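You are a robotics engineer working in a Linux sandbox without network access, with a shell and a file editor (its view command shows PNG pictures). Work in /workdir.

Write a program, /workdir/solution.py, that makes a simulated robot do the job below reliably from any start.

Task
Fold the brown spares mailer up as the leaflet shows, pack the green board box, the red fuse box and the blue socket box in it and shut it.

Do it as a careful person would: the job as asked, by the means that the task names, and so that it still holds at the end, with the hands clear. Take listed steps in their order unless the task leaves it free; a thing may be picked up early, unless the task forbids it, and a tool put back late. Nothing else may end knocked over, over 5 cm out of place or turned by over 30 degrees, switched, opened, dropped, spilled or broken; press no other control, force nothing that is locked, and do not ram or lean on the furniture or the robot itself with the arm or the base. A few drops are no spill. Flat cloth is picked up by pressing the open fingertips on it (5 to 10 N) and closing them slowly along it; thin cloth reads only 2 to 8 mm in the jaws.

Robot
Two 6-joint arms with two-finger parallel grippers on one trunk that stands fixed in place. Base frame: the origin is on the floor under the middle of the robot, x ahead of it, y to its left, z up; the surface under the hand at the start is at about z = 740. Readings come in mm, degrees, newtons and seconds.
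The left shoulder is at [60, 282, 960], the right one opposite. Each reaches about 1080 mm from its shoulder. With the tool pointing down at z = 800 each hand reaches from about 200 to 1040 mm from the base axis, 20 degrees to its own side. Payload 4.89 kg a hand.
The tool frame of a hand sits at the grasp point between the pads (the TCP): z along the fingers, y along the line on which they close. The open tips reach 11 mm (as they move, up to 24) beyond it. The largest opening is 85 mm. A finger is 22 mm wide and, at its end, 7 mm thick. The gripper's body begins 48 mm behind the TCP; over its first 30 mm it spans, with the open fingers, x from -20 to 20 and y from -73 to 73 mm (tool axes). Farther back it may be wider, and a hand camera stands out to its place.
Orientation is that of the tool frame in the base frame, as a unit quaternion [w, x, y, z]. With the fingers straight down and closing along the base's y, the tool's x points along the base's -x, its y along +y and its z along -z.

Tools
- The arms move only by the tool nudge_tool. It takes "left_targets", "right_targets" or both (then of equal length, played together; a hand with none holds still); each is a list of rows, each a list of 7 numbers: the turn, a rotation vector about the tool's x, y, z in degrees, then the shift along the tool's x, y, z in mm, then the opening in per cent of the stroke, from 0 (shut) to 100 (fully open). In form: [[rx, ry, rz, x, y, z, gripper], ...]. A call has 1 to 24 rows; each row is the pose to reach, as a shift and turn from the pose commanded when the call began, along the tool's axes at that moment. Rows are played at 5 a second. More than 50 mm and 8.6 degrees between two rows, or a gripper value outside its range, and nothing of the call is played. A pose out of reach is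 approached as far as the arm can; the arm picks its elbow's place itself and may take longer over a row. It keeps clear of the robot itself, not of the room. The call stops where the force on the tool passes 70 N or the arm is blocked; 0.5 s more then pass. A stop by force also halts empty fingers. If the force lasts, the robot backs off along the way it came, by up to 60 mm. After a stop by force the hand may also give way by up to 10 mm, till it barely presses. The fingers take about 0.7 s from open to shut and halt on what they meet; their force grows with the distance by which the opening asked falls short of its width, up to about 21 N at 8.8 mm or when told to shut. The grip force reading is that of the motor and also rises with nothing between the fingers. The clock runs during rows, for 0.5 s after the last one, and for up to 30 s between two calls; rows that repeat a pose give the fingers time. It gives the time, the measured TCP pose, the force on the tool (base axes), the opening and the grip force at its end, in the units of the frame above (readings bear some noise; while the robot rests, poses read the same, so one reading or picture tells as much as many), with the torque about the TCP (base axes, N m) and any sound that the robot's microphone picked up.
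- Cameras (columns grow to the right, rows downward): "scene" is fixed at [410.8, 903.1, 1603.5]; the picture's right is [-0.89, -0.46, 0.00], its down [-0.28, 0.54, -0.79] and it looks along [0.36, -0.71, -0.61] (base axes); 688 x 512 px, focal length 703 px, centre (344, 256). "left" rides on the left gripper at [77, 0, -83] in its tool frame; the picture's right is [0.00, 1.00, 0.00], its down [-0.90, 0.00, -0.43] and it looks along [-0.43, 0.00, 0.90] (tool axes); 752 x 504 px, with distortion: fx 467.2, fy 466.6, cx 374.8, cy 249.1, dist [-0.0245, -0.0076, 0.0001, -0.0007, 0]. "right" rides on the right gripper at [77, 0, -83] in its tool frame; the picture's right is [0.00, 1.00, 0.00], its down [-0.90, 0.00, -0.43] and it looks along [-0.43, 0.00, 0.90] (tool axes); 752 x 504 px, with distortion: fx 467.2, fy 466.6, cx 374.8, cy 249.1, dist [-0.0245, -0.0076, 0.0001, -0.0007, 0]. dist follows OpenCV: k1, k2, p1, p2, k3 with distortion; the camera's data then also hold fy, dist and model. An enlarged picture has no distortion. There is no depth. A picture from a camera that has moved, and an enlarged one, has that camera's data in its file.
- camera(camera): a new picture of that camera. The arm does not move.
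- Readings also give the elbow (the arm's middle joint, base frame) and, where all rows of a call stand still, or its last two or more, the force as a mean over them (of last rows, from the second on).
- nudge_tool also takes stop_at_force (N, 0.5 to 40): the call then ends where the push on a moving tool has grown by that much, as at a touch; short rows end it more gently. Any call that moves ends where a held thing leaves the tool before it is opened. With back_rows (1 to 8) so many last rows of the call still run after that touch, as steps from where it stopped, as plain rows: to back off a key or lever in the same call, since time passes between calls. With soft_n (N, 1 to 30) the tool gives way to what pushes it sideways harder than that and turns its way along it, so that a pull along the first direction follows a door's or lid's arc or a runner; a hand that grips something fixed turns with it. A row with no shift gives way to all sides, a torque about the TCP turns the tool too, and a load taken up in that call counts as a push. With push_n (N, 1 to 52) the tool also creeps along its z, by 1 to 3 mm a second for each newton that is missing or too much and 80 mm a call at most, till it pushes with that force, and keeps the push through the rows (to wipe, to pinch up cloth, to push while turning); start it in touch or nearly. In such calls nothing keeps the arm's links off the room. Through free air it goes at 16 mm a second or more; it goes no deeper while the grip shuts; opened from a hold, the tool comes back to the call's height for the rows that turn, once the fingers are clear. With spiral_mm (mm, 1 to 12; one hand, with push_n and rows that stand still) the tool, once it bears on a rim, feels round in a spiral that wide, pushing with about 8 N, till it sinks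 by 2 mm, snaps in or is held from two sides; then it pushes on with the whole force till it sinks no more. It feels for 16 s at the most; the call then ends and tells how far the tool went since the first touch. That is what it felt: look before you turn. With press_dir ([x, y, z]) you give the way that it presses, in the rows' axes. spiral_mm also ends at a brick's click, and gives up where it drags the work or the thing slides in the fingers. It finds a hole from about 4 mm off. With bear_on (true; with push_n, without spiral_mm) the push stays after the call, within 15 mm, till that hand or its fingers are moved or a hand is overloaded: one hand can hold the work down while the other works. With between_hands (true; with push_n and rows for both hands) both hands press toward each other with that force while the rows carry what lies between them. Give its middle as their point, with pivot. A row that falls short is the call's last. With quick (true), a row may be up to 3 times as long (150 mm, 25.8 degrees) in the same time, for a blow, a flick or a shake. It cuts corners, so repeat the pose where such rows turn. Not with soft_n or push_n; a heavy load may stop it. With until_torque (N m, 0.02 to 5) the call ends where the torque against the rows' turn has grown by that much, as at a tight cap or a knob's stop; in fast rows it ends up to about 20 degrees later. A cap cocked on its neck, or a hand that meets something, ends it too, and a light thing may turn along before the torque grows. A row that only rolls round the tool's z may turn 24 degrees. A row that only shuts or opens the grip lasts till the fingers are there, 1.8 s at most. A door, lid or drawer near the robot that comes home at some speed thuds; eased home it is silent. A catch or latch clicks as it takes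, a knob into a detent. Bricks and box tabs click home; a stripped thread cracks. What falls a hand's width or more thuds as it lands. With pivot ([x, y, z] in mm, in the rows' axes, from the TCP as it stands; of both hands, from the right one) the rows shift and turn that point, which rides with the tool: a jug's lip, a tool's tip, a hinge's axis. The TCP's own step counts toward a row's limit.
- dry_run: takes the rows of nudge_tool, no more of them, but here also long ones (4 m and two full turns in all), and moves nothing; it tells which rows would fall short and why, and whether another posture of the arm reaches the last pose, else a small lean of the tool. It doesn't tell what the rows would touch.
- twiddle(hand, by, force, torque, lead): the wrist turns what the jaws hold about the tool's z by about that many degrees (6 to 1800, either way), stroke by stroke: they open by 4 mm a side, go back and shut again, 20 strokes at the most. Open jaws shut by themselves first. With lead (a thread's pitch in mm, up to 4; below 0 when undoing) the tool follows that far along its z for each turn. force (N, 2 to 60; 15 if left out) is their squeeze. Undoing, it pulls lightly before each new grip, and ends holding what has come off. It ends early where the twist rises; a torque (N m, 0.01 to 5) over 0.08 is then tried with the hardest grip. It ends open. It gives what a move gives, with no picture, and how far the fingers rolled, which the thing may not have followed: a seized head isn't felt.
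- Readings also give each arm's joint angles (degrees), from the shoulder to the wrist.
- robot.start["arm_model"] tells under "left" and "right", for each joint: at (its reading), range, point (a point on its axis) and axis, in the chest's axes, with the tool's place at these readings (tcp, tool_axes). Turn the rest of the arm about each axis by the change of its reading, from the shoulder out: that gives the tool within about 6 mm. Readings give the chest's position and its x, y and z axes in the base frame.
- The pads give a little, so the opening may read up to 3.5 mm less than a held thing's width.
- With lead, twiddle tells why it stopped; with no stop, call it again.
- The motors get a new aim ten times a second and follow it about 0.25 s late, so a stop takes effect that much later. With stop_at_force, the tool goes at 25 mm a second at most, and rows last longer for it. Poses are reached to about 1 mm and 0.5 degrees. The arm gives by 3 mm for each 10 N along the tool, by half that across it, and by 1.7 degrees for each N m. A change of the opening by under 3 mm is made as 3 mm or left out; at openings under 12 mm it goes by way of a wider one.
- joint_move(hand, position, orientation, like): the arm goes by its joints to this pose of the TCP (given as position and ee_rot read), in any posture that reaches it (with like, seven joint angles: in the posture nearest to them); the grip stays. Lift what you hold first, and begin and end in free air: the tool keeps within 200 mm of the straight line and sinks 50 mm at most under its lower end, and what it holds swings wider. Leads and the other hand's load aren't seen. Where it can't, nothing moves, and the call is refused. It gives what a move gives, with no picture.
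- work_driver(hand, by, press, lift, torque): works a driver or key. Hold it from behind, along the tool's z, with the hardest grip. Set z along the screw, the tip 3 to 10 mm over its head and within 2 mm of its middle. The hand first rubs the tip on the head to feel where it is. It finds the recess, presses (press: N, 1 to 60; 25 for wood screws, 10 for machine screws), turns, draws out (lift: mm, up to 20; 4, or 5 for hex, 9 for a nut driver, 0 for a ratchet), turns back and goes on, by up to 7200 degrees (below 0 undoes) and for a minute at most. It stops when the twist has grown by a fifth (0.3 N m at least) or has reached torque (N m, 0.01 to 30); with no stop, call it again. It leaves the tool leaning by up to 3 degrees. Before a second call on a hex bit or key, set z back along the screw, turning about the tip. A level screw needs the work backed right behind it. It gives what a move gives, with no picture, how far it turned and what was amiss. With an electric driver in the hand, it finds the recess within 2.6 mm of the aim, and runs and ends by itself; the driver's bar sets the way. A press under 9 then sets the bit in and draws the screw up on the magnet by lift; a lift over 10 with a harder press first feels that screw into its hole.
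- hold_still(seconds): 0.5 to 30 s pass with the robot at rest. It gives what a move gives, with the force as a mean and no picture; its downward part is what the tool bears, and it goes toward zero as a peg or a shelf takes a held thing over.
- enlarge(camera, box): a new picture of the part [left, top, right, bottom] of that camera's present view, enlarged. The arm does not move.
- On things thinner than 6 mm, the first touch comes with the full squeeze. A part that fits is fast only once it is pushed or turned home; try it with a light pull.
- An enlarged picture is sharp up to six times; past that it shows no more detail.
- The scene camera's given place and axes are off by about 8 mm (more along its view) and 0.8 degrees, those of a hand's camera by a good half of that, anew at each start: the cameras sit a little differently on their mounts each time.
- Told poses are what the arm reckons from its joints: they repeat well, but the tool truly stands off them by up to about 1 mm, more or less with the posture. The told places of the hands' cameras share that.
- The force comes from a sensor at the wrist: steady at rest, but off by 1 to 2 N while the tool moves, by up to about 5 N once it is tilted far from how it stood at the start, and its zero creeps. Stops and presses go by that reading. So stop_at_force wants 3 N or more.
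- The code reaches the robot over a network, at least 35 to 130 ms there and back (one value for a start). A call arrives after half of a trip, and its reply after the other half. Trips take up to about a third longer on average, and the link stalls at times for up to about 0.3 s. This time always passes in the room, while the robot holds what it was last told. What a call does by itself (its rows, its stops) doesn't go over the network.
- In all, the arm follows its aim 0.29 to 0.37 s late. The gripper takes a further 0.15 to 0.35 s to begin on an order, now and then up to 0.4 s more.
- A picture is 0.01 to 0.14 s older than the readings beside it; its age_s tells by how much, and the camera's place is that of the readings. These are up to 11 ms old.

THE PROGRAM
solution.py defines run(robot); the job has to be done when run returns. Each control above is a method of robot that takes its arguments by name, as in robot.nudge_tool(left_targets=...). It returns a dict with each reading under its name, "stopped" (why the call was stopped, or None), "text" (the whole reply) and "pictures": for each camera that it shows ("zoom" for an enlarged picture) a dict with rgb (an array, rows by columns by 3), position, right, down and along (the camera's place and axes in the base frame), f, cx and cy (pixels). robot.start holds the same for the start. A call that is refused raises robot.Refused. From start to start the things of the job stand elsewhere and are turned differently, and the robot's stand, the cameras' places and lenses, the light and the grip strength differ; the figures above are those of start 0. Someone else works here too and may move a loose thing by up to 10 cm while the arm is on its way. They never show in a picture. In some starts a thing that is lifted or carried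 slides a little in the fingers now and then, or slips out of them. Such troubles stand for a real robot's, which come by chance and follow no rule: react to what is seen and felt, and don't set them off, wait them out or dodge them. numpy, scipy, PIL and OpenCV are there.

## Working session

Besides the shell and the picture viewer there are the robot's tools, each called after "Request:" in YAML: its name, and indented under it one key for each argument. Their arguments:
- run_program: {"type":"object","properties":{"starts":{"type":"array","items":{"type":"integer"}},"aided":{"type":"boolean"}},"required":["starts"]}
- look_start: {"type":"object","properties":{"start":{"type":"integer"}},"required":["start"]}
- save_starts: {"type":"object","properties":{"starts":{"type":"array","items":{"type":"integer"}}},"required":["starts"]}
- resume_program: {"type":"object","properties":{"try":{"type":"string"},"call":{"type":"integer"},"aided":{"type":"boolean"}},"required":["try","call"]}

Start 0 reads:
clock: 0.0
left_position: [646.2, 286.7, 992.5]
left_ee_rot: [0.0, 0.0, 1.0, -0.001]
left_wrist_force: [0.0, 0.0, 0.0]
left_moment: [0.0, 0.0, 0.0]
left_grip_width: 85.0
left_finger_force: 0.0
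left_joint angles: [-0.1, 16.0, 0.0, 93.9, 110.0, 89.9, -0.1]
left_elbow: [178.0, 412.9, 1368.0]
right_position: [592.3, -225.0, 983.0]
right_ee_rot: [0.0, 0.0, 1.0, 0.0]
right_wrist_force: [0.0, 0.0, 0.0]
right_moment: [0.0, 0.0, 0.0]
right_grip_width: 85.0
right_finger_force: 0.0
right_joint angles: [6.5, 12.1, 0.0, 100.5, 112.5, 90.0, 6.5]
right_elbow: [148.0, -403.0, 1376.2]
chest position: [0.0, 0.0, 959.9]
chest axes: [[1.0, -0.0002, 0.0], [0.0002, 1.0, 0.0], [0.0, 0.0, 1.0]]
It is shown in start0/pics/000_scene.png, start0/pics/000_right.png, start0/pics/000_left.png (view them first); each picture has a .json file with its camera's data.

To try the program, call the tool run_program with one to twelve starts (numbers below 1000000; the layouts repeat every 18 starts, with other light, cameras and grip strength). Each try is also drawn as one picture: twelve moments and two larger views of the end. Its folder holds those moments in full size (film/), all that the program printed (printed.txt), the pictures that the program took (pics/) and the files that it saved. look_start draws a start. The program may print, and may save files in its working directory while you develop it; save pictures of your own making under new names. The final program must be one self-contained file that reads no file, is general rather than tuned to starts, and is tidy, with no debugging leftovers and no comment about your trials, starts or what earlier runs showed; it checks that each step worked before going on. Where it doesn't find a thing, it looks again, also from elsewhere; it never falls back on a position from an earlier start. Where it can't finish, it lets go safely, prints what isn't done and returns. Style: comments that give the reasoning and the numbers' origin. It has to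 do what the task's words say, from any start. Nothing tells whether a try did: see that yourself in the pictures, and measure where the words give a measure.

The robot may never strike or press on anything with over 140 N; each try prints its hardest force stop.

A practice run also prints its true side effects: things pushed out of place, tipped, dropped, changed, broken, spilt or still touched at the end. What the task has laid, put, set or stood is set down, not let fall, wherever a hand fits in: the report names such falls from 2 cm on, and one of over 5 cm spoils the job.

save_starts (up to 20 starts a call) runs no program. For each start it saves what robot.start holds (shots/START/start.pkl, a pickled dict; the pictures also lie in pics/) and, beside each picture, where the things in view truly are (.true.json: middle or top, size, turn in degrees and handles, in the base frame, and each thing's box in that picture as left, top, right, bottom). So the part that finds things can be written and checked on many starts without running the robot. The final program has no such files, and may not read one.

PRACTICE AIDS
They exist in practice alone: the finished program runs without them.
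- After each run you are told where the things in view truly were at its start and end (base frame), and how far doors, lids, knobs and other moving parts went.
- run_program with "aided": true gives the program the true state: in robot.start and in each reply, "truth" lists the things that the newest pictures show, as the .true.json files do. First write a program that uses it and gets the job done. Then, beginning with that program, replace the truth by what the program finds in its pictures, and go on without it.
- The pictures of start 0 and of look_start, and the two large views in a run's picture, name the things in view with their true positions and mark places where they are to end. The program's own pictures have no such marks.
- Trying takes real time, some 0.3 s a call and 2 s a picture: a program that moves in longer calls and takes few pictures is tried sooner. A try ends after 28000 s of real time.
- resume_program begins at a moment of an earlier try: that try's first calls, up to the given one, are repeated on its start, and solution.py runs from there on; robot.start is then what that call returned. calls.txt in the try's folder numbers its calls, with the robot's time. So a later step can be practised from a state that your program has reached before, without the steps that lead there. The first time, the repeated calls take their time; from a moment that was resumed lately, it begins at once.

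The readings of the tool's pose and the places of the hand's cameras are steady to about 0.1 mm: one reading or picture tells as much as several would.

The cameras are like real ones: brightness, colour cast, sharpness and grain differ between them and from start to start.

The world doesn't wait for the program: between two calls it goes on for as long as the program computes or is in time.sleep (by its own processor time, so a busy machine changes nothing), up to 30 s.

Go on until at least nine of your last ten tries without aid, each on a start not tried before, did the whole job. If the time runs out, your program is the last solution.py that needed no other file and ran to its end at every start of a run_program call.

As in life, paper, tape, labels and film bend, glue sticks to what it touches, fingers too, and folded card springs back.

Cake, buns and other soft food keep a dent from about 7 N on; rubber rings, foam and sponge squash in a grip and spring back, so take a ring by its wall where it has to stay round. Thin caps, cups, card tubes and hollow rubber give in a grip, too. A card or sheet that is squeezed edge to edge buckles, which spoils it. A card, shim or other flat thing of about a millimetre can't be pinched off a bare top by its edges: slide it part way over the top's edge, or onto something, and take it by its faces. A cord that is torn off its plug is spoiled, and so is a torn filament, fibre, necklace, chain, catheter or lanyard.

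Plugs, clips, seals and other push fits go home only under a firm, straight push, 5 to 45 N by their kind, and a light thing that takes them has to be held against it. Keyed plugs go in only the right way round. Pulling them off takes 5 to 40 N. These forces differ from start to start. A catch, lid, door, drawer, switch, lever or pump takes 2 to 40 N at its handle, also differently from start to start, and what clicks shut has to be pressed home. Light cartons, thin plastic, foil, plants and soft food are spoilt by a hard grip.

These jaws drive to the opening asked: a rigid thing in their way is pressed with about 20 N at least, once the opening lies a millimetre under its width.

```bash
cd /workdir; ls -laR . | head -50; cat start0/pics/*.json; nproc; free -g; python3 -V
```

```text
.:
total 16
drwxr-xr-x  4 agent agent 4096 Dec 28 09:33 .
drwxr-xr-x 22 root  root  4096 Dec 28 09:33 ..
drwxr-xr-x  2 agent agent 4096 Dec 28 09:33 pics
drwxr-xr-x  3 agent agent 4096 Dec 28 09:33 start0

./pics:
total 8
drwxr-xr-x 2 agent agent 4096 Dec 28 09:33 .
drwxr-xr-x 4 agent agent 4096 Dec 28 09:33 ..

./start0:
total 12
drwxr-xr-x 3 agent agent 4096 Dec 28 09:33 .
drwxr-xr-x 4 agent agent 4096 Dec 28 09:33 ..
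drwxr-xr-x 2 agent agent 4096 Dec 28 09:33 pics

./start0/pics:
total 1524
drwxr-xr-x 2 agent agent   4096 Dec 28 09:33 .
drwxr-xr-x 3 agent agent   4096 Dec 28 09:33 ..
-rw-r--r-- 1 agent agent    275 Jan  1  1970 000_left.json
-rw-r--r-- 1 agent agent 477098 Jan  1  1970 000_left.png
-rw-r--r-- 1 agent agent    276 Jan  1  1970 000_right.json
-rw-r--r-- 1 agent agent 517753 Jan  1  1970 000_right.png
-rw-r--r-- 1 agent agent    197 Jan  1  1970 000_scene.json
-rw-r--r-- 1 agent agent 537945 Jan  1  1970 000_scene.png
{"position": [569.3, 287.0, 1075.5], "right": [0.0007, 1.0, -0.0013], "down": [0.9023, -0.0001, 0.4311], "along": [0.4311, -0.0015, -0.9023], "f": 467.2, "cx": 374.8, "cy": 249.1, "fy": 466.6, "dist": [-0.0245, -0.0076, 0.0001, -0.0007, 0], "model": "radial", "age_s": 0.092}{"position": [515.7, -224.9, 1066.3], "right": [0.0015, 1.0, -0.0003], "down": [0.9027, -0.0012, 0.4303], "along": [0.4303, -0.0009, -0.9027], "f": 467.2, "cx": 374.8, "cy": 249.1, "fy": 466.6, "dist": [-0.0245, -0.0076, 0.0001, -0.0007, 0], "model": "radial", "age_s": 0.098}{"position": [410.8, 903.1, 1603.5], "right": [-0.8903, -0.4554, 0.0], "down": [-0.2775, 0.5425, -0.7929], "along": [0.3611, -0.7059, -0.6094], "f": 703.4, "cx": 344.0, "cy": 256.0, "age_s": 0.107}2
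               total        used        free      shared  buff/cache   available
Mem:               3           0           3           0           0           3
Swap:              0           0           0
Python 3.13.15
```

View /workdir/start0/pics/000_scene.png

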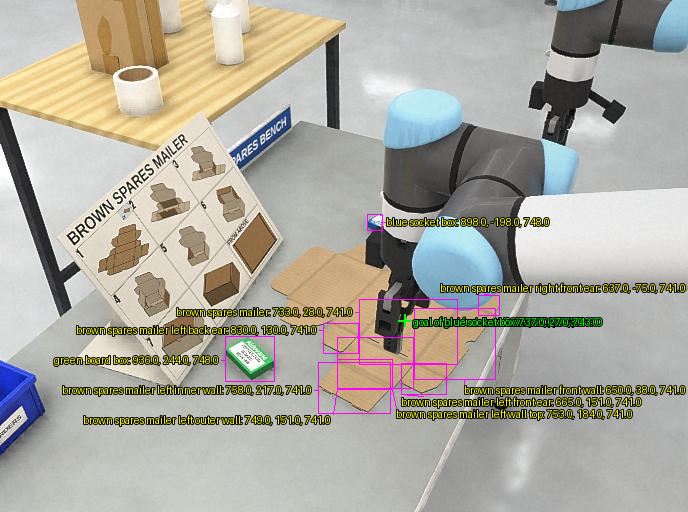

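View /workdir/start0/pics/000_right.png

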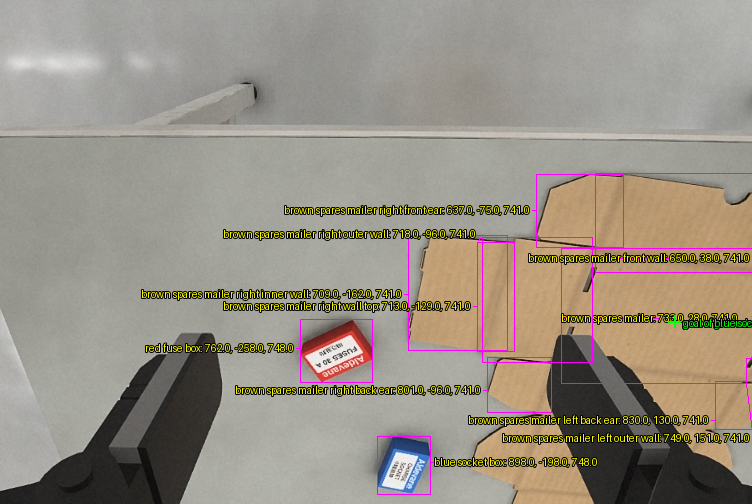

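View /workdir/start0/pics/000_left.png

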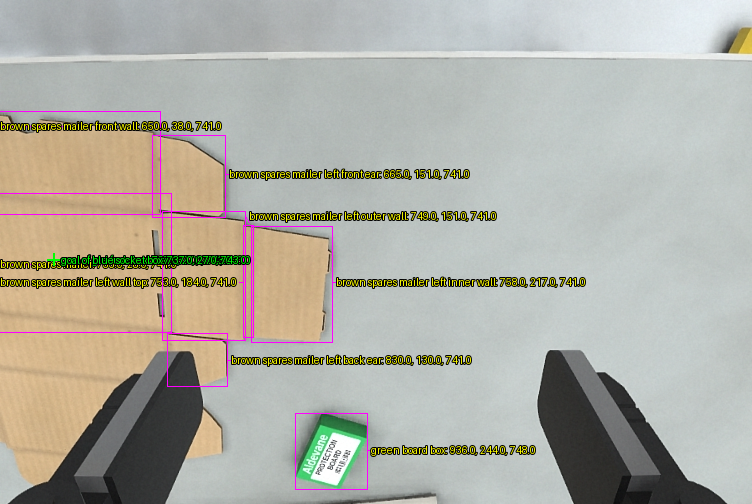

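Request:
save_starts:
  starts: [0,1,2,3,4,5,6,7,8,9,10,11,12,13,14,15,16,17]

```text
shots/0: start.pkl, pics/000_scene.true.json, pics/000_right.true.json, pics/000_left.true.json
shots/1: start.pkl, pics/000_scene.true.json, pics/000_right.true.json, pics/000_left.true.json
shots/2: start.pkl, pics/000_scene.true.json, pics/000_right.true.json, pics/000_left.true.json
shots/3: start.pkl, pics/000_scene.true.json, pics/000_right.true.json, pics/000_left.true.json
shots/4: start.pkl, pics/000_scene.true.json, pics/000_right.true.json, pics/000_left.true.json
shots/5: start.pkl, pics/000_scene.true.json, pics/000_right.true.json, pics/000_left.true.json
shots/6: start.pkl, pics/000_scene.true.json, pics/000_right.true.json, pics/000_left.true.json
shots/7: start.pkl, pics/000_scene.true.json, pics/000_right.true.json, pics/000_left.true.json
shots/8: start.pkl, pics/000_scene.true.json, pics/000_right.true.json, pics/000_left.true.json
shots/9: start.pkl, pics/000_scene.true.json, pics/000_right.true.json, pics/000_left.true.json
shots/10: start.pkl, pics/000_scene.true.json, pics/000_right.true.json, pics/000_left.true.json
shots/11: start.pkl, pics/000_scene.true.json, pics/000_right.true.json, pics/000_left.true.json
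shots/12: start.pkl, pics/000_scene.true.json, pics/000_right.true.json, pics/000_left.true.json
shots/13: start.pkl, pics/000_scene.true.json, pics/000_right.true.json, pics/000_left.true.json
shots/14: start.pkl, pics/000_scene.true.json, pics/000_right.true.json, pics/000_left.true.json
shots/15: start.pkl, pics/000_scene.true.json, pics/000_right.true.json, pics/000_left.true.json
shots/16: start.pkl, pics/000_scene.true.json, pics/000_right.true.json, pics/000_left.true.json
shots/17: start.pkl, pics/000_scene.true.json, pics/000_right.true.json, pics/000_left.true.json
```

```bash
cd /workdir; ls -R shots/0; for c in scene left right; do cat shots/0/pics/000_$c.true.json; echo; done; python3 -c "
import pickle
d=pickle.load(open('shots/0/start.pkl','rb'))
for k,v in d.items():
    if k=='pictures':
        for c,p in v.items(): print(c,{a:(b if a!='rgb' else b.shape) for a,b in p.items()})
    else: print(k,':',v)
"; pip list 2>/dev/null
```

```text
shots/0:
pics
start.pkl

shots/0/pics:
000_left.json
000_left.png
000_left.true.json
000_right.json
000_right.png
000_right.true.json
000_scene.json
000_scene.png
000_scene.true.json
{"time_s": 0.0, "things": [{"name": "brown spares mailer", "centre": [733.0, 28.0, 741.0], "size": [186.0, 108.0, 3.0], "yaw": -97.0, "tilt": 0, "foot_top_z": [740.0, 743.0], "box": [359, 299, 457, 364]}, {"name": "green board box", "centre": [936.0, 244.0, 748.0], "size": [75.0, 46.0, 16.0], "yaw": 158.0, "tilt": 0, "foot_top_z": [740.0, 756.0], "box": [225, 336, 274, 381]}, {"name": "brown spares mailer inside", "top": [737.0, 27.0, 743.0], "size": [142.0, 81.0], "yaw": -97.0}, {"name": "red fuse box", "centre": [762.0, -258.0, 748.0], "size": [50.0, 34.0, 16.0], "yaw": -60.0, "tilt": 0, "foot_top_z": [740.0, 756.0]}, {"name": "blue socket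 box", "centre": [898.0, -198.0, 748.0], "size": [55.0, 36.0, 16.0], "yaw": -15.0, "tilt": 0, "foot_top_z": [740.0, 756.0], "box": [367, 214, 382, 230]}, {"name": "brown spares mailer right inner wall", "centre": [709.0, -162.0, 741.0], "handles": [[706.0, -184.0, 741.0]], "moves": "turns", "axis": [-0.99, 0.13, 0.0], "pivot": [713.0, -132.0, 741.0], "now": 0.0, "shut_open": [90.0, 0.0]}, {"name": "brown spares mailer left inner wall", "centre": [758.0, 217.0, 741.0], "handles": [[760.0, 239.0, 741.0]], "moves": "turns", "axis": [0.99, -0.13, 0.0], "pivot": [754.0, 187.0, 741.0], "now": 0.0, "shut_open": [90.0, 0.0], "box": [318, 362, 390, 413]}, {"name": "brown spares mailer left front ear", "centre": [665.0, 151.0, 741.0], "handles": [[672.0, 168.0, 741.0]], "moves": "turns", "axis": [0.99, -0.13, 0.0], "pivot": [660.0, 127.0, 741.0], "now": -0.0, "shut_open": [90.0, 0.0], "box": [401, 363, 446, 394]}, {"name": "brown spares mailer right wall top", "centre": [713.0, -129.0, 741.0], "moves": "turns", "axis": [-0.99, 0.13, 0.0], "pivot": [714.0, -126.0, 741.0], "now": 0.0, "shut_open": [90.0, 0.0]}, {"name": "brown spares mailer right front ear", "centre": [637.0, -75.0, 741.0], "handles": [[638.0, -93.0, 741.0]], "moves": "turns", "axis": [-0.99, 0.13, 0.0], "pivot": [637.0, -51.0, 741.0], "now": -0.0, "shut_open": [90.0, 0.0], "box": [478, 295, 499, 315]}, {"name": "brown spares mailer left wall top", "centre": [753.0, 184.0, 741.0], "moves": "turns", "axis": [0.99, -0.13, 0.0], "pivot": [753.0, 181.0, 741.0], "now": 0.0, "shut_open": [90.0, 0.0], "box": [337, 359, 392, 389]}, {"name": "brown spares mailer right outer wall", "centre": [718.0, -96.0, 741.0], "moves": "turns", "axis": [-0.99, 0.13, 0.0], "pivot": [722.0, -65.0, 741.0], "now": -0.0, "shut_open": [90.0, 0.0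]}, {"name": "brown spares mailer left outer wall", "centre": [749.0, 151.0, 741.0], "moves": "turns", "axis": [0.99, -0.13, 0.0], "pivot": [745.0, 120.0, 741.0], "now": -0.0, "shut_open": [90.0, 0.0], "box": [337, 337, 413, 388]}, {"name": "brown spares mailer right back ear", "centre": [801.0, -96.0, 741.0], "handles": [[795.0, -113.0, 741.0]], "moves": "turns", "axis": [-0.99, 0.13, 0.0], "pivot": [807.0, -72.0, 741.0], "now": 0.0, "shut_open": [90.0, 0.0]}, {"name": "brown spares mailer left back ear", "centre": [830.0, 130.0, 741.0], "handles": [[829.0, 148.0, 741.0]], "moves": "turns", "axis": [0.99, -0.13, 0.0], "pivot": [829.0, 106.0, 741.0], "now": 0.0, "shut_open": [90.0, 0.0], "box": [323, 323, 358, 353]}, {"name": "brown spares mailer front wall", "centre": [650.0, 38.0, 741.0], "moves": "turns", "axis": [0.13, 0.99, 0.0], "pivot": [680.0, 34.0, 741.0], "now": 0.0, "shut_open": [90.0, 0.0], "box": [414, 308, 495, 379]}]}
{"time_s": 0.0, "things": [{"name": "brown spares mailer", "centre": [733.0, 28.0, 741.0], "size": [186.0, 108.0, 3.0], "yaw": -97.0, "tilt": 0, "foot_top_z": [740.0, 743.0], "box": [-13, 193, 171, 332]}, {"name": "green board box", "centre": [936.0, 244.0, 748.0], "size": [75.0, 46.0, 16.0], "yaw": 158.0, "tilt": 0, "foot_top_z": [740.0, 756.0], "box": [295, 413, 367, 489]}, {"name": "brown spares mailer inside", "top": [737.0, 27.0, 743.0], "size": [142.0, 81.0], "yaw": -97.0}, {"name": "red fuse box", "centre": [762.0, -258.0, 748.0], "size": [50.0, 34.0, 16.0], "yaw": -60.0, "tilt": 0, "foot_top_z": [740.0, 756.0]}, {"name": "blue socket box", "centre": [898.0, -198.0, 748.0], "size": [55.0, 36.0, 16.0], "yaw": -15.0, "tilt": 0, "foot_top_z": [740.0, 756.0]}, {"name": "brown spares mailer right inner wall", "centre": [709.0, -162.0, 741.0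], "handles": [[706.0, -184.0, 741.0]], "moves": "turns", "axis": [-0.99, 0.13, 0.0], "pivot": [713.0, -132.0, 741.0], "now": 0.0, "shut_open": [90.0, 0.0]}, {"name": "brown spares mailer left inner wall", "centre": [758.0, 217.0, 741.0], "handles": [[760.0, 239.0, 741.0]], "moves": "turns", "axis": [0.99, -0.13, 0.0], "pivot": [754.0, 187.0, 741.0], "now": 0.0, "shut_open": [90.0, 0.0], "box": [251, 226, 332, 342]}, {"name": "brown spares mailer left front ear", "centre": [665.0, 151.0, 741.0], "handles": [[672.0, 168.0, 741.0]], "moves": "turns", "axis": [0.99, -0.13, 0.0], "pivot": [660.0, 127.0, 741.0], "now": -0.0, "shut_open": [90.0, 0.0], "box": [152, 135, 225, 217]}, {"name": "brown spares mailer right wall top", "centre": [713.0, -129.0, 741.0], "moves": "turns", "axis": [-0.99, 0.13, 0.0], "pivot": [714.0, -126.0, 741.0], "now": 0.0, "shut_open": [90.0, 0.0]}, {"name": "brown spares mailer right front ear", "centre": [637.0, -75.0, 741.0], "handles": [[638.0, -93.0, 741.0]], "moves": "turns", "axis": [-0.99, 0.13, 0.0], "pivot": [637.0, -51.0, 741.0], "now": -0.0, "shut_open": [90.0, 0.0]}, {"name": "brown spares mailer left wall top", "centre": [753.0, 184.0, 741.0], "moves": "turns", "axis": [0.99, -0.13, 0.0], "pivot": [753.0, 181.0, 741.0], "now": 0.0, "shut_open": [90.0, 0.0], "box": [243, 225, 253, 337]}, {"name": "brown spares mailer right outer wall", "centre": [718.0, -96.0, 741.0], "moves": "turns", "axis": [-0.99, 0.13, 0.0], "pivot": [722.0, -65.0, 741.0], "now": -0.0, "shut_open": [90.0, 0.0]}, {"name": "brown spares mailer left outer wall", "centre": [749.0, 151.0, 741.0], "moves": "turns", "axis": [0.99, -0.13, 0.0], "pivot": [745.0, 120.0, 741.0], "now": -0.0, "shut_open": [90.0, 0.0], "box": [162, 211, 245, 340]}, {"name": "brown spares mailer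 right back ear", "centre": [801.0, -96.0, 741.0], "handles": [[795.0, -113.0, 741.0]], "moves": "turns", "axis": [-0.99, 0.13, 0.0], "pivot": [807.0, -72.0, 741.0], "now": 0.0, "shut_open": [90.0, 0.0]}, {"name": "brown spares mailer left back ear", "centre": [830.0, 130.0, 741.0], "handles": [[829.0, 148.0, 741.0]], "moves": "turns", "axis": [0.99, -0.13, 0.0], "pivot": [829.0, 106.0, 741.0], "now": 0.0, "shut_open": [90.0, 0.0], "box": [167, 333, 227, 386]}, {"name": "brown spares mailer front wall", "centre": [650.0, 38.0, 741.0], "moves": "turns", "axis": [0.13, 0.99, 0.0], "pivot": [680.0, 34.0, 741.0], "now": 0.0, "shut_open": [90.0, 0.0], "box": [-13, 111, 160, 214]}]}
{"time_s": 0.0, "things": [{"name": "brown spares mailer", "centre": [733.0, 28.0, 741.0], "size": [186.0, 108.0, 3.0], "yaw": -97.0, "tilt": 0, "foot_top_z": [740.0, 743.0], "box": [561, 248, 761, 383]}, {"name": "green board box", "centre": [936.0, 244.0, 748.0], "size": [75.0, 46.0, 16.0], "yaw": 158.0, "tilt": 0, "foot_top_z": [740.0, 756.0]}, {"name": "brown spares mailer inside", "top": [737.0, 27.0, 743.0], "size": [142.0, 81.0], "yaw": -97.0}, {"name": "red fuse box", "centre": [762.0, -258.0, 748.0], "size": [50.0, 34.0, 16.0], "yaw": -60.0, "tilt": 0, "foot_top_z": [740.0, 756.0], "box": [300, 319, 372, 382]}, {"name": "blue socket box", "centre": [898.0, -198.0, 748.0], "size": [55.0, 36.0, 16.0], "yaw": -15.0, "tilt": 0, "foot_top_z": [740.0, 756.0], "box": [377, 436, 430, 494]}, {"name": "brown spares mailer right inner wall", "centre": [709.0, -162.0, 741.0], "handles": [[706.0, -184.0, 741.0]], "moves": "turns", "axis": [-0.99, 0.13, 0.0], "pivot": [713.0, -132.0, 741.0], "now": 0.0, "shut_open": [90.0, 0.0], "box": [408, 235, 507, 350]}, {"name": "brown spares mailer left inner wall",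 "centre": [758.0, 217.0, 741.0], "handles": [[760.0, 239.0, 741.0]], "moves": "turns", "axis": [0.99, -0.13, 0.0], "pivot": [754.0, 187.0, 741.0], "now": 0.0, "shut_open": [90.0, 0.0]}, {"name": "brown spares mailer left front ear", "centre": [665.0, 151.0, 741.0], "handles": [[672.0, 168.0, 741.0]], "moves": "turns", "axis": [0.99, -0.13, 0.0], "pivot": [660.0, 127.0, 741.0], "now": -0.0, "shut_open": [90.0, 0.0]}, {"name": "brown spares mailer right wall top", "centre": [713.0, -129.0, 741.0], "moves": "turns", "axis": [-0.99, 0.13, 0.0], "pivot": [714.0, -126.0, 741.0], "now": 0.0, "shut_open": [90.0, 0.0], "box": [477, 242, 514, 351]}, {"name": "brown spares mailer right front ear", "centre": [637.0, -75.0, 741.0], "handles": [[638.0, -93.0, 741.0]], "moves": "turns", "axis": [-0.99, 0.13, 0.0], "pivot": [637.0, -51.0, 741.0], "now": -0.0, "shut_open": [90.0, 0.0], "box": [536, 174, 623, 247]}, {"name": "brown spares mailer left wall top", "centre": [753.0, 184.0, 741.0], "moves": "turns", "axis": [0.99, -0.13, 0.0], "pivot": [753.0, 181.0, 741.0], "now": 0.0, "shut_open": [90.0, 0.0]}, {"name": "brown spares mailer right outer wall", "centre": [718.0, -96.0, 741.0], "moves": "turns", "axis": [-0.99, 0.13, 0.0], "pivot": [722.0, -65.0, 741.0], "now": -0.0, "shut_open": [90.0, 0.0], "box": [482, 237, 592, 362]}, {"name": "brown spares mailer left outer wall", "centre": [749.0, 151.0, 741.0], "moves": "turns", "axis": [0.99, -0.13, 0.0], "pivot": [745.0, 120.0, 741.0], "now": -0.0, "shut_open": [90.0, 0.0], "box": [746, 358, 761, 383]}, {"name": "brown spares mailer right back ear", "centre": [801.0, -96.0, 741.0], "handles": [[795.0, -113.0, 741.0]], "moves": "turns", "axis": [-0.99, 0.13, 0.0], "pivot": [807.0, -72.0, 741.0], "now": 0.0, "shut_open": [90.0, 0.0], "box":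 [487, 357, 551, 412]}, {"name": "brown spares mailer left back ear", "centre": [830.0, 130.0, 741.0], "handles": [[829.0, 148.0, 741.0]], "moves": "turns", "axis": [0.99, -0.13, 0.0], "pivot": [829.0, 106.0, 741.0], "now": 0.0, "shut_open": [90.0, 0.0], "box": [715, 381, 760, 429]}, {"name": "brown spares mailer front wall", "centre": [650.0, 38.0, 741.0], "moves": "turns", "axis": [0.13, 0.99, 0.0], "pivot": [680.0, 34.0, 741.0], "now": 0.0, "shut_open": [90.0, 0.0], "box": [595, 173, 761, 272]}]}
stopped : None
text : clock: 0.0
left_position: [646.2, 286.7, 992.5]
left_ee_rot: [0.0, 0.0, 1.0, -0.001]
left_wrist_force: [0.0, 0.0, 0.0]
left_moment: [0.0, 0.0, 0.0]
left_grip_width: 85.0
left_finger_force: 0.0
left_joint angles: [-0.1, 16.0, 0.0, 93.9, 110.0, 89.9, -0.1]
left_elbow: [178.0, 412.9, 1368.0]
right_position: [592.3, -225.0, 983.0]
right_ee_rot: [0.0, 0.0, 1.0, 0.0]
right_wrist_force: [0.0, 0.0, 0.0]
right_moment: [0.0, 0.0, 0.0]
right_grip_width: 85.0
right_finger_force: 0.0
right_joint angles: [6.5, 12.1, 0.0, 100.5, 112.5, 90.0, 6.5]
right_elbow: [148.0, -403.0, 1376.2]
chest position: [0.0, 0.0, 959.9]
chest axes: [[1.0, -0.0002, 0.0], [0.0002, 1.0, 0.0], [0.0, 0.0, 1.0]]
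clock : 0.0
left_position : [646.2, 286.7, 992.5]
left_ee_rot : [0.0, 0.0, 1.0, -0.001]
left_wrist_force : [0.0, 0.0, 0.0]
left_moment : [0.0, 0.0, 0.0]
left_grip_width : 85.0
left_finger_force : 0.0
left_joint angles : [-0.1, 16.0, 0.0, 93.9, 110.0, 89.9, -0.1]
left_elbow : [178.0, 412.9, 1368.0]
right_position : [592.3, -225.0, 983.0]
right_ee_rot : [0.0, 0.0, 1.0, 0.0]
right_wrist_force : [0.0, 0.0, 0.0]
right_moment : [0.0, 0.0, 0.0]
right_grip_width : 85.0
right_finger_force : 0.0
right_joint angles : [6.5, 12.1, 0.0, 100.5, 112.5, 90.0, 6.5]
right_elbow : [148.0, -403.0, 1376.2]
chest position : [0.0, 0.0, 959.9]
chest axes : [[1.0, -0.0002, 0.0], [0.0002, 1.0, 0.0], [0.0, 0.0, 1.0]]
scene {'position': array([ 410.8,  903.1, 1603.5]), 'right': array([-0.8903, -0.4554,  0.    ]), 'down': array([-0.2775,  0.5425, -0.7929]), 'along': array([ 0.3611, -0.7059, -0.6094]), 'f': 703.4, 'cx': 344.0, 'cy': 256.0, 'age_s': 0.107, 'rgb': (512, 688, 3)}
right {'position': array([ 515.7, -224.9, 1066.3]), 'right': array([ 1.5e-03,  1.0e+00, -3.0e-04]), 'down': array([ 0.9027, -0.0012,  0.4303]), 'along': array([ 4.303e-01, -9.000e-04, -9.027e-01]), 'f': 467.2, 'cx': 374.8, 'cy': 249.1, 'fy': 466.6, 'dist': array([-0.0245, -0.0076,  0.0001, -0.0007,  0.    ]), 'model': 'radial', 'age_s': 0.098, 'rgb': (504, 752, 3)}
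left {'position': array([ 569.3,  287. , 1075.5]), 'right': array([ 7.0e-04,  1.0e+00, -1.3e-03]), 'down': array([ 9.023e-01, -1.000e-04,  4.311e-01]), 'along': array([ 0.4311, -0.0015, -0.9023]), 'f': 467.2, 'cx': 374.8, 'cy': 249.1, 'fy': 466.6, 'dist': array([-0.0245, -0.0076,  0.0001, -0.0007,  0.    ]), 'model': 'radial', 'age_s': 0.092, 'rgb': (504, 752, 3)}
arm_model : {'left': {'at': [-0.11, 16.04, 0.0, 93.95, 109.99, 89.95, -0.07], 'range': [[-170.0, 170.0], [-95.0, 112.0], [0.0, 0.0], [2.0, 164.0], [-66.0, 273.0], [-170.0, 170.0], [-175.0, 175.0]], 'point': [[60.0, 420.0, 0.0], [60.3, 282.0, 0.0], [60.3, 282.0, 0.0], [177.4, 413.2, 408.5], [545.8, 413.9, 274.5], [546.1, 286.9, 274.5], [646.1, 287.0, 174.5]], 'axis': [[0.0, 0.0, -1.0], [-0.0019, 1.0, 0.0], [0.0, 0.0, 0.0], [-0.0019, 1.0, 0.0], [0.0019, -1.0, 0.0], [1.0, 0.0019, 0.0], [0.0, 0.0009, 1.0]], 'slides': [False, False, False, False, False, False, False], 'tcp': [646.1, 286.9, 32.4], 'tool_axes': [[-1.0, -0.0007, 0.0], [-0.0007, 1.0, -0.0009], [0.0, -0.0009, -1.0]]}, 'right': {'at': [6.46, 12.09, 0.0, 100.46, 112.52, 89.99, 6.48], 'range': [[-170.0, 170.0], [-95.0, 112.0], [0.0, 0.0], [2.0, 164.0], [-66.0, 273.0], [-170.0, 170.0], [-175.0, 175.0]], 'point': [[60.0, -420.0, 0.0], [44.5, -282.9, 0.0], [44.5, -282.9, 0.0], [147.7, -403.0, 415.6], [507.4, -362.3, 265.2], [493.1, -236.1, 265.2], [592.4, -224.8, 165.2]], 'axis': [[0.0, 0.0, 1.0], [-0.1125, 0.9937, 0.0], [0.0, 0.0, 0.0], [-0.1125, 0.9937, 0.0], [0.1125, -0.9937, 0.0], [-0.9937, -0.1125, 0.0005], [-0.0005, 0.0001, -1.0]], 'slides': [False, False, False, False, False, False, False], 'tcp': [592.4, -224.8, 23.1], 'tool_axes': [[-1.0, 0.0003, 0.0005], [0.0003, 1.0, 0.0001], [-0.0005, 0.0001, -1.0]]}}
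```

```bash
cd /workdir; python3 -m pip list 2>/dev/null; python3 -c "
import json,glob
for s in range(18):
    T={}
    for c in ['scene','left','right']:
        for t in json.load(open(f'shots/{s}/pics/000_{c}.true.json'))['things']:
            T[t['name']]=t
    m=T['brown spares mailer']
    print(s,m['centre'],m['size'],m['yaw'],T['brown spares mailer inside']['size'], len(T))
    for n in ['green board box','red fuse box','blue socket box']:
        if n in T: print('     ',n,T[n]['centre'],T[n]['size'],T[n]['yaw'])
    print('     ',[n for n in T if 'brown' not in n and 'box' not in n])
"
python3 -c "
from PIL import Image
for k in range(2):
    W=Image.new('RGB',(688*3,512*3))
    for i in range(9):
        W.paste(Image.open(f'shots/{k*9+i}/pics/000_scene.png'),((i%3)*688,(i//3)*512))
    W.save(f'/tmp/scenes{k}.png')
"
```

```text
0 [733.0, 28.0, 741.0] [186.0, 108.0, 3.0] -97.0 [142.0, 81.0] 16
      green board box [936.0, 244.0, 748.0] [75.0, 46.0, 16.0] 158.0
      red fuse box [762.0, -258.0, 748.0] [50.0, 34.0, 16.0] -60.0
      blue socket box [898.0, -198.0, 748.0] [55.0, 36.0, 16.0] -15.0
      []
1 [819.0, 4.0, 741.0] [186.0, 108.0, 3.0] 64.0 [142.0, 81.0] 16
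      green board box [960.0, 376.0, 748.0] [75.0, 46.0, 16.0] -15.0
      red fuse box [876.0, -273.0, 748.0] [50.0, 34.0, 16.0] 96.0
      blue socket box [1006.0, -285.0, 748.0] [55.0, 36.0, 16.0] -73.0
      []
2 [860.0, 87.0, 741.0] [186.0, 108.0, 3.0] 97.0 [142.0, 81.0] 16
      green board box [985.0, 328.0, 748.0] [75.0, 46.0, 16.0] -1.0
      red fuse box [761.0, -225.0, 748.0] [50.0, 34.0, 16.0] 147.0
      blue socket box [850.0, -287.0, 748.0] [55.0, 36.0, 16.0] -143.0
      []
3 [719.0, 18.0, 741.0] [186.0, 108.0, 3.0] -112.0 [142.0, 81.0] 16
      green board box [835.0, 382.0, 748.0] [75.0, 46.0, 16.0] -151.0
      red fuse box [815.0, -275.0, 748.0] [50.0, 34.0, 16.0] -133.0
      blue socket box [921.0, -327.0, 748.0] [55.0, 36.0, 16.0] -154.0
      []
4 [728.0, -108.0, 741.0] [186.0, 108.0, 3.0] -91.0 [142.0, 81.0] 16
      green board box [811.0, 345.0, 748.0] [75.0, 46.0, 16.0] -120.0
      red fuse box [915.0, -387.0, 748.0] [50.0, 34.0, 16.0] 154.0
      blue socket box [957.0, -276.0, 748.0] [55.0, 36.0, 16.0] -110.0
      []
5 [721.0, 104.0, 741.0] [186.0, 108.0, 3.0] -122.0 [142.0, 81.0] 16
      green board box [937.0, 351.0, 748.0] [75.0, 46.0, 16.0] -3.0
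      red fuse box [764.0, -249.0, 748.0] [50.0, 34.0, 16.0] -36.0
      blue socket box [1020.0, -225.0, 748.0] [55.0, 36.0, 16.0] 158.0
      []
6 [741.0, 87.0, 741.0] [186.0, 108.0, 3.0] 141.0 [142.0, 81.0] 16
      green board box [837.0, 374.0, 748.0] [75.0, 46.0, 16.0] 86.0
      red fuse box [788.0, -162.0, 748.0] [50.0, 34.0, 16.0] 104.0
      blue socket box [835.0, -269.0, 748.0] [55.0, 36.0, 16.0] -100.0
      []
7 [792.0, 195.0, 741.0] [186.0, 108.0, 3.0] -30.0 [142.0, 81.0] 13
      green board box [1047.0, 430.0, 748.0] [75.0, 46.0, 16.0] -93.0
      red fuse box [786.0, -29.0, 748.0] [50.0, 34.0, 16.0] -153.0
      blue socket box [988.0, -50.0, 748.0] [55.0, 36.0, 16.0] -15.0
      []
8 [763.0, 98.0, 741.0] [186.0, 108.0, 3.0] -99.0 [142.0, 81.0] 16
      green board box [911.0, 307.0, 748.0] [75.0, 46.0, 16.0] 147.0
      red fuse box [989.0, -91.0, 748.0] [50.0, 34.0, 16.0] 147.0
      blue socket box [1018.0, -252.0, 748.0] [55.0, 36.0, 16.0] -13.0
      []
9 [675.0, 4.0, 741.0] [186.0, 108.0, 3.0] -85.0 [142.0, 81.0] 16
      green board box [927.0, 263.0, 748.0] [75.0, 46.0, 16.0] 43.0
      red fuse box [874.0, -230.0, 748.0] [50.0, 34.0, 16.0] 3.0
      blue socket box [783.0, -346.0, 748.0] [55.0, 36.0, 16.0] 179.0
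      []
10 [762.0, -92.0, 741.0] [186.0, 108.0, 3.0] -98.0 [142.0, 81.0] 16
      green board box [920.0, 238.0, 748.0] [75.0, 46.0, 16.0] 76.0
      red fuse box [923.0, -313.0, 748.0] [50.0, 34.0, 16.0] -18.0
      blue socket box [1046.0, -281.0, 748.0] [55.0, 36.0, 16.0] -49.0
      []
11 [777.0, -24.0, 741.0] [186.0, 108.0, 3.0] 3.0 [142.0, 81.0] 16
      green board box [1028.0, 338.0, 748.0] [75.0, 46.0, 16.0] 79.0
      red fuse box [875.0, -185.0, 748.0] [50.0, 34.0, 16.0] -164.0
      blue socket box [941.0, -357.0, 748.0] [55.0, 36.0, 16.0] -41.0
      []
12 [714.0, 127.0, 741.0] [186.0, 108.0, 3.0] -84.0 [142.0, 81.0] 16
      green board box [860.0, 342.0, 748.0] [75.0, 46.0, 16.0] 48.0
      red fuse box [985.0, -190.0, 748.0] [50.0, 34.0, 16.0] -153.0
      blue socket box [887.0, -124.0, 748.0] [55.0, 36.0, 16.0] 87.0
      []
13 [822.0, 150.0, 741.0] [186.0, 108.0, 3.0] 69.0 [142.0, 81.0] 16
      green board box [1046.0, 227.0, 748.0] [75.0, 46.0, 16.0] -34.0
      red fuse box [726.0, -243.0, 748.0] [50.0, 34.0, 16.0] -25.0
      blue socket box [707.0, -130.0, 748.0] [55.0, 36.0, 16.0] -26.0
      []
14 [753.0, 130.0, 741.0] [186.0, 108.0, 3.0] -95.0 [142.0, 81.0] 16
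      green board box [937.0, 347.0, 748.0] [75.0, 46.0, 16.0] -73.0
      red fuse box [829.0, -148.0, 748.0] [50.0, 34.0, 16.0] -126.0
      blue socket box [805.0, -242.0, 748.0] [55.0, 36.0, 16.0] -31.0
      []
15 [713.0, 37.0, 741.0] [186.0, 108.0, 3.0] -60.0 [142.0, 81.0] 16
      green board box [823.0, 413.0, 748.0] [75.0, 46.0, 16.0] -93.0
      red fuse box [941.0, -184.0, 748.0] [50.0, 34.0, 16.0] -113.0
      blue socket box [774.0, -364.0, 748.0] [55.0, 36.0, 16.0] 15.0
      []
16 [757.0, 145.0, 741.0] [186.0, 108.0, 3.0] -115.0 [142.0, 81.0] 16
      green board box [739.0, 387.0, 748.0] [75.0, 46.0, 16.0] 112.0
      red fuse box [979.0, -223.0, 748.0] [50.0, 34.0, 16.0] 94.0
      blue socket box [859.0, -360.0, 748.0] [55.0, 36.0, 16.0] 12.0
      []
17 [723.0, 54.0, 741.0] [186.0, 108.0, 3.0] -92.0 [142.0, 81.0] 16
      green board box [813.0, 402.0, 748.0] [75.0, 46.0, 16.0] 35.0
      red fuse box [987.0, -73.0, 748.0] [50.0, 34.0, 16.0] -172.0
      blue socket box [1038.0, -139.0, 748.0] [55.0, 36.0, 16.0] -175.0
      []
```

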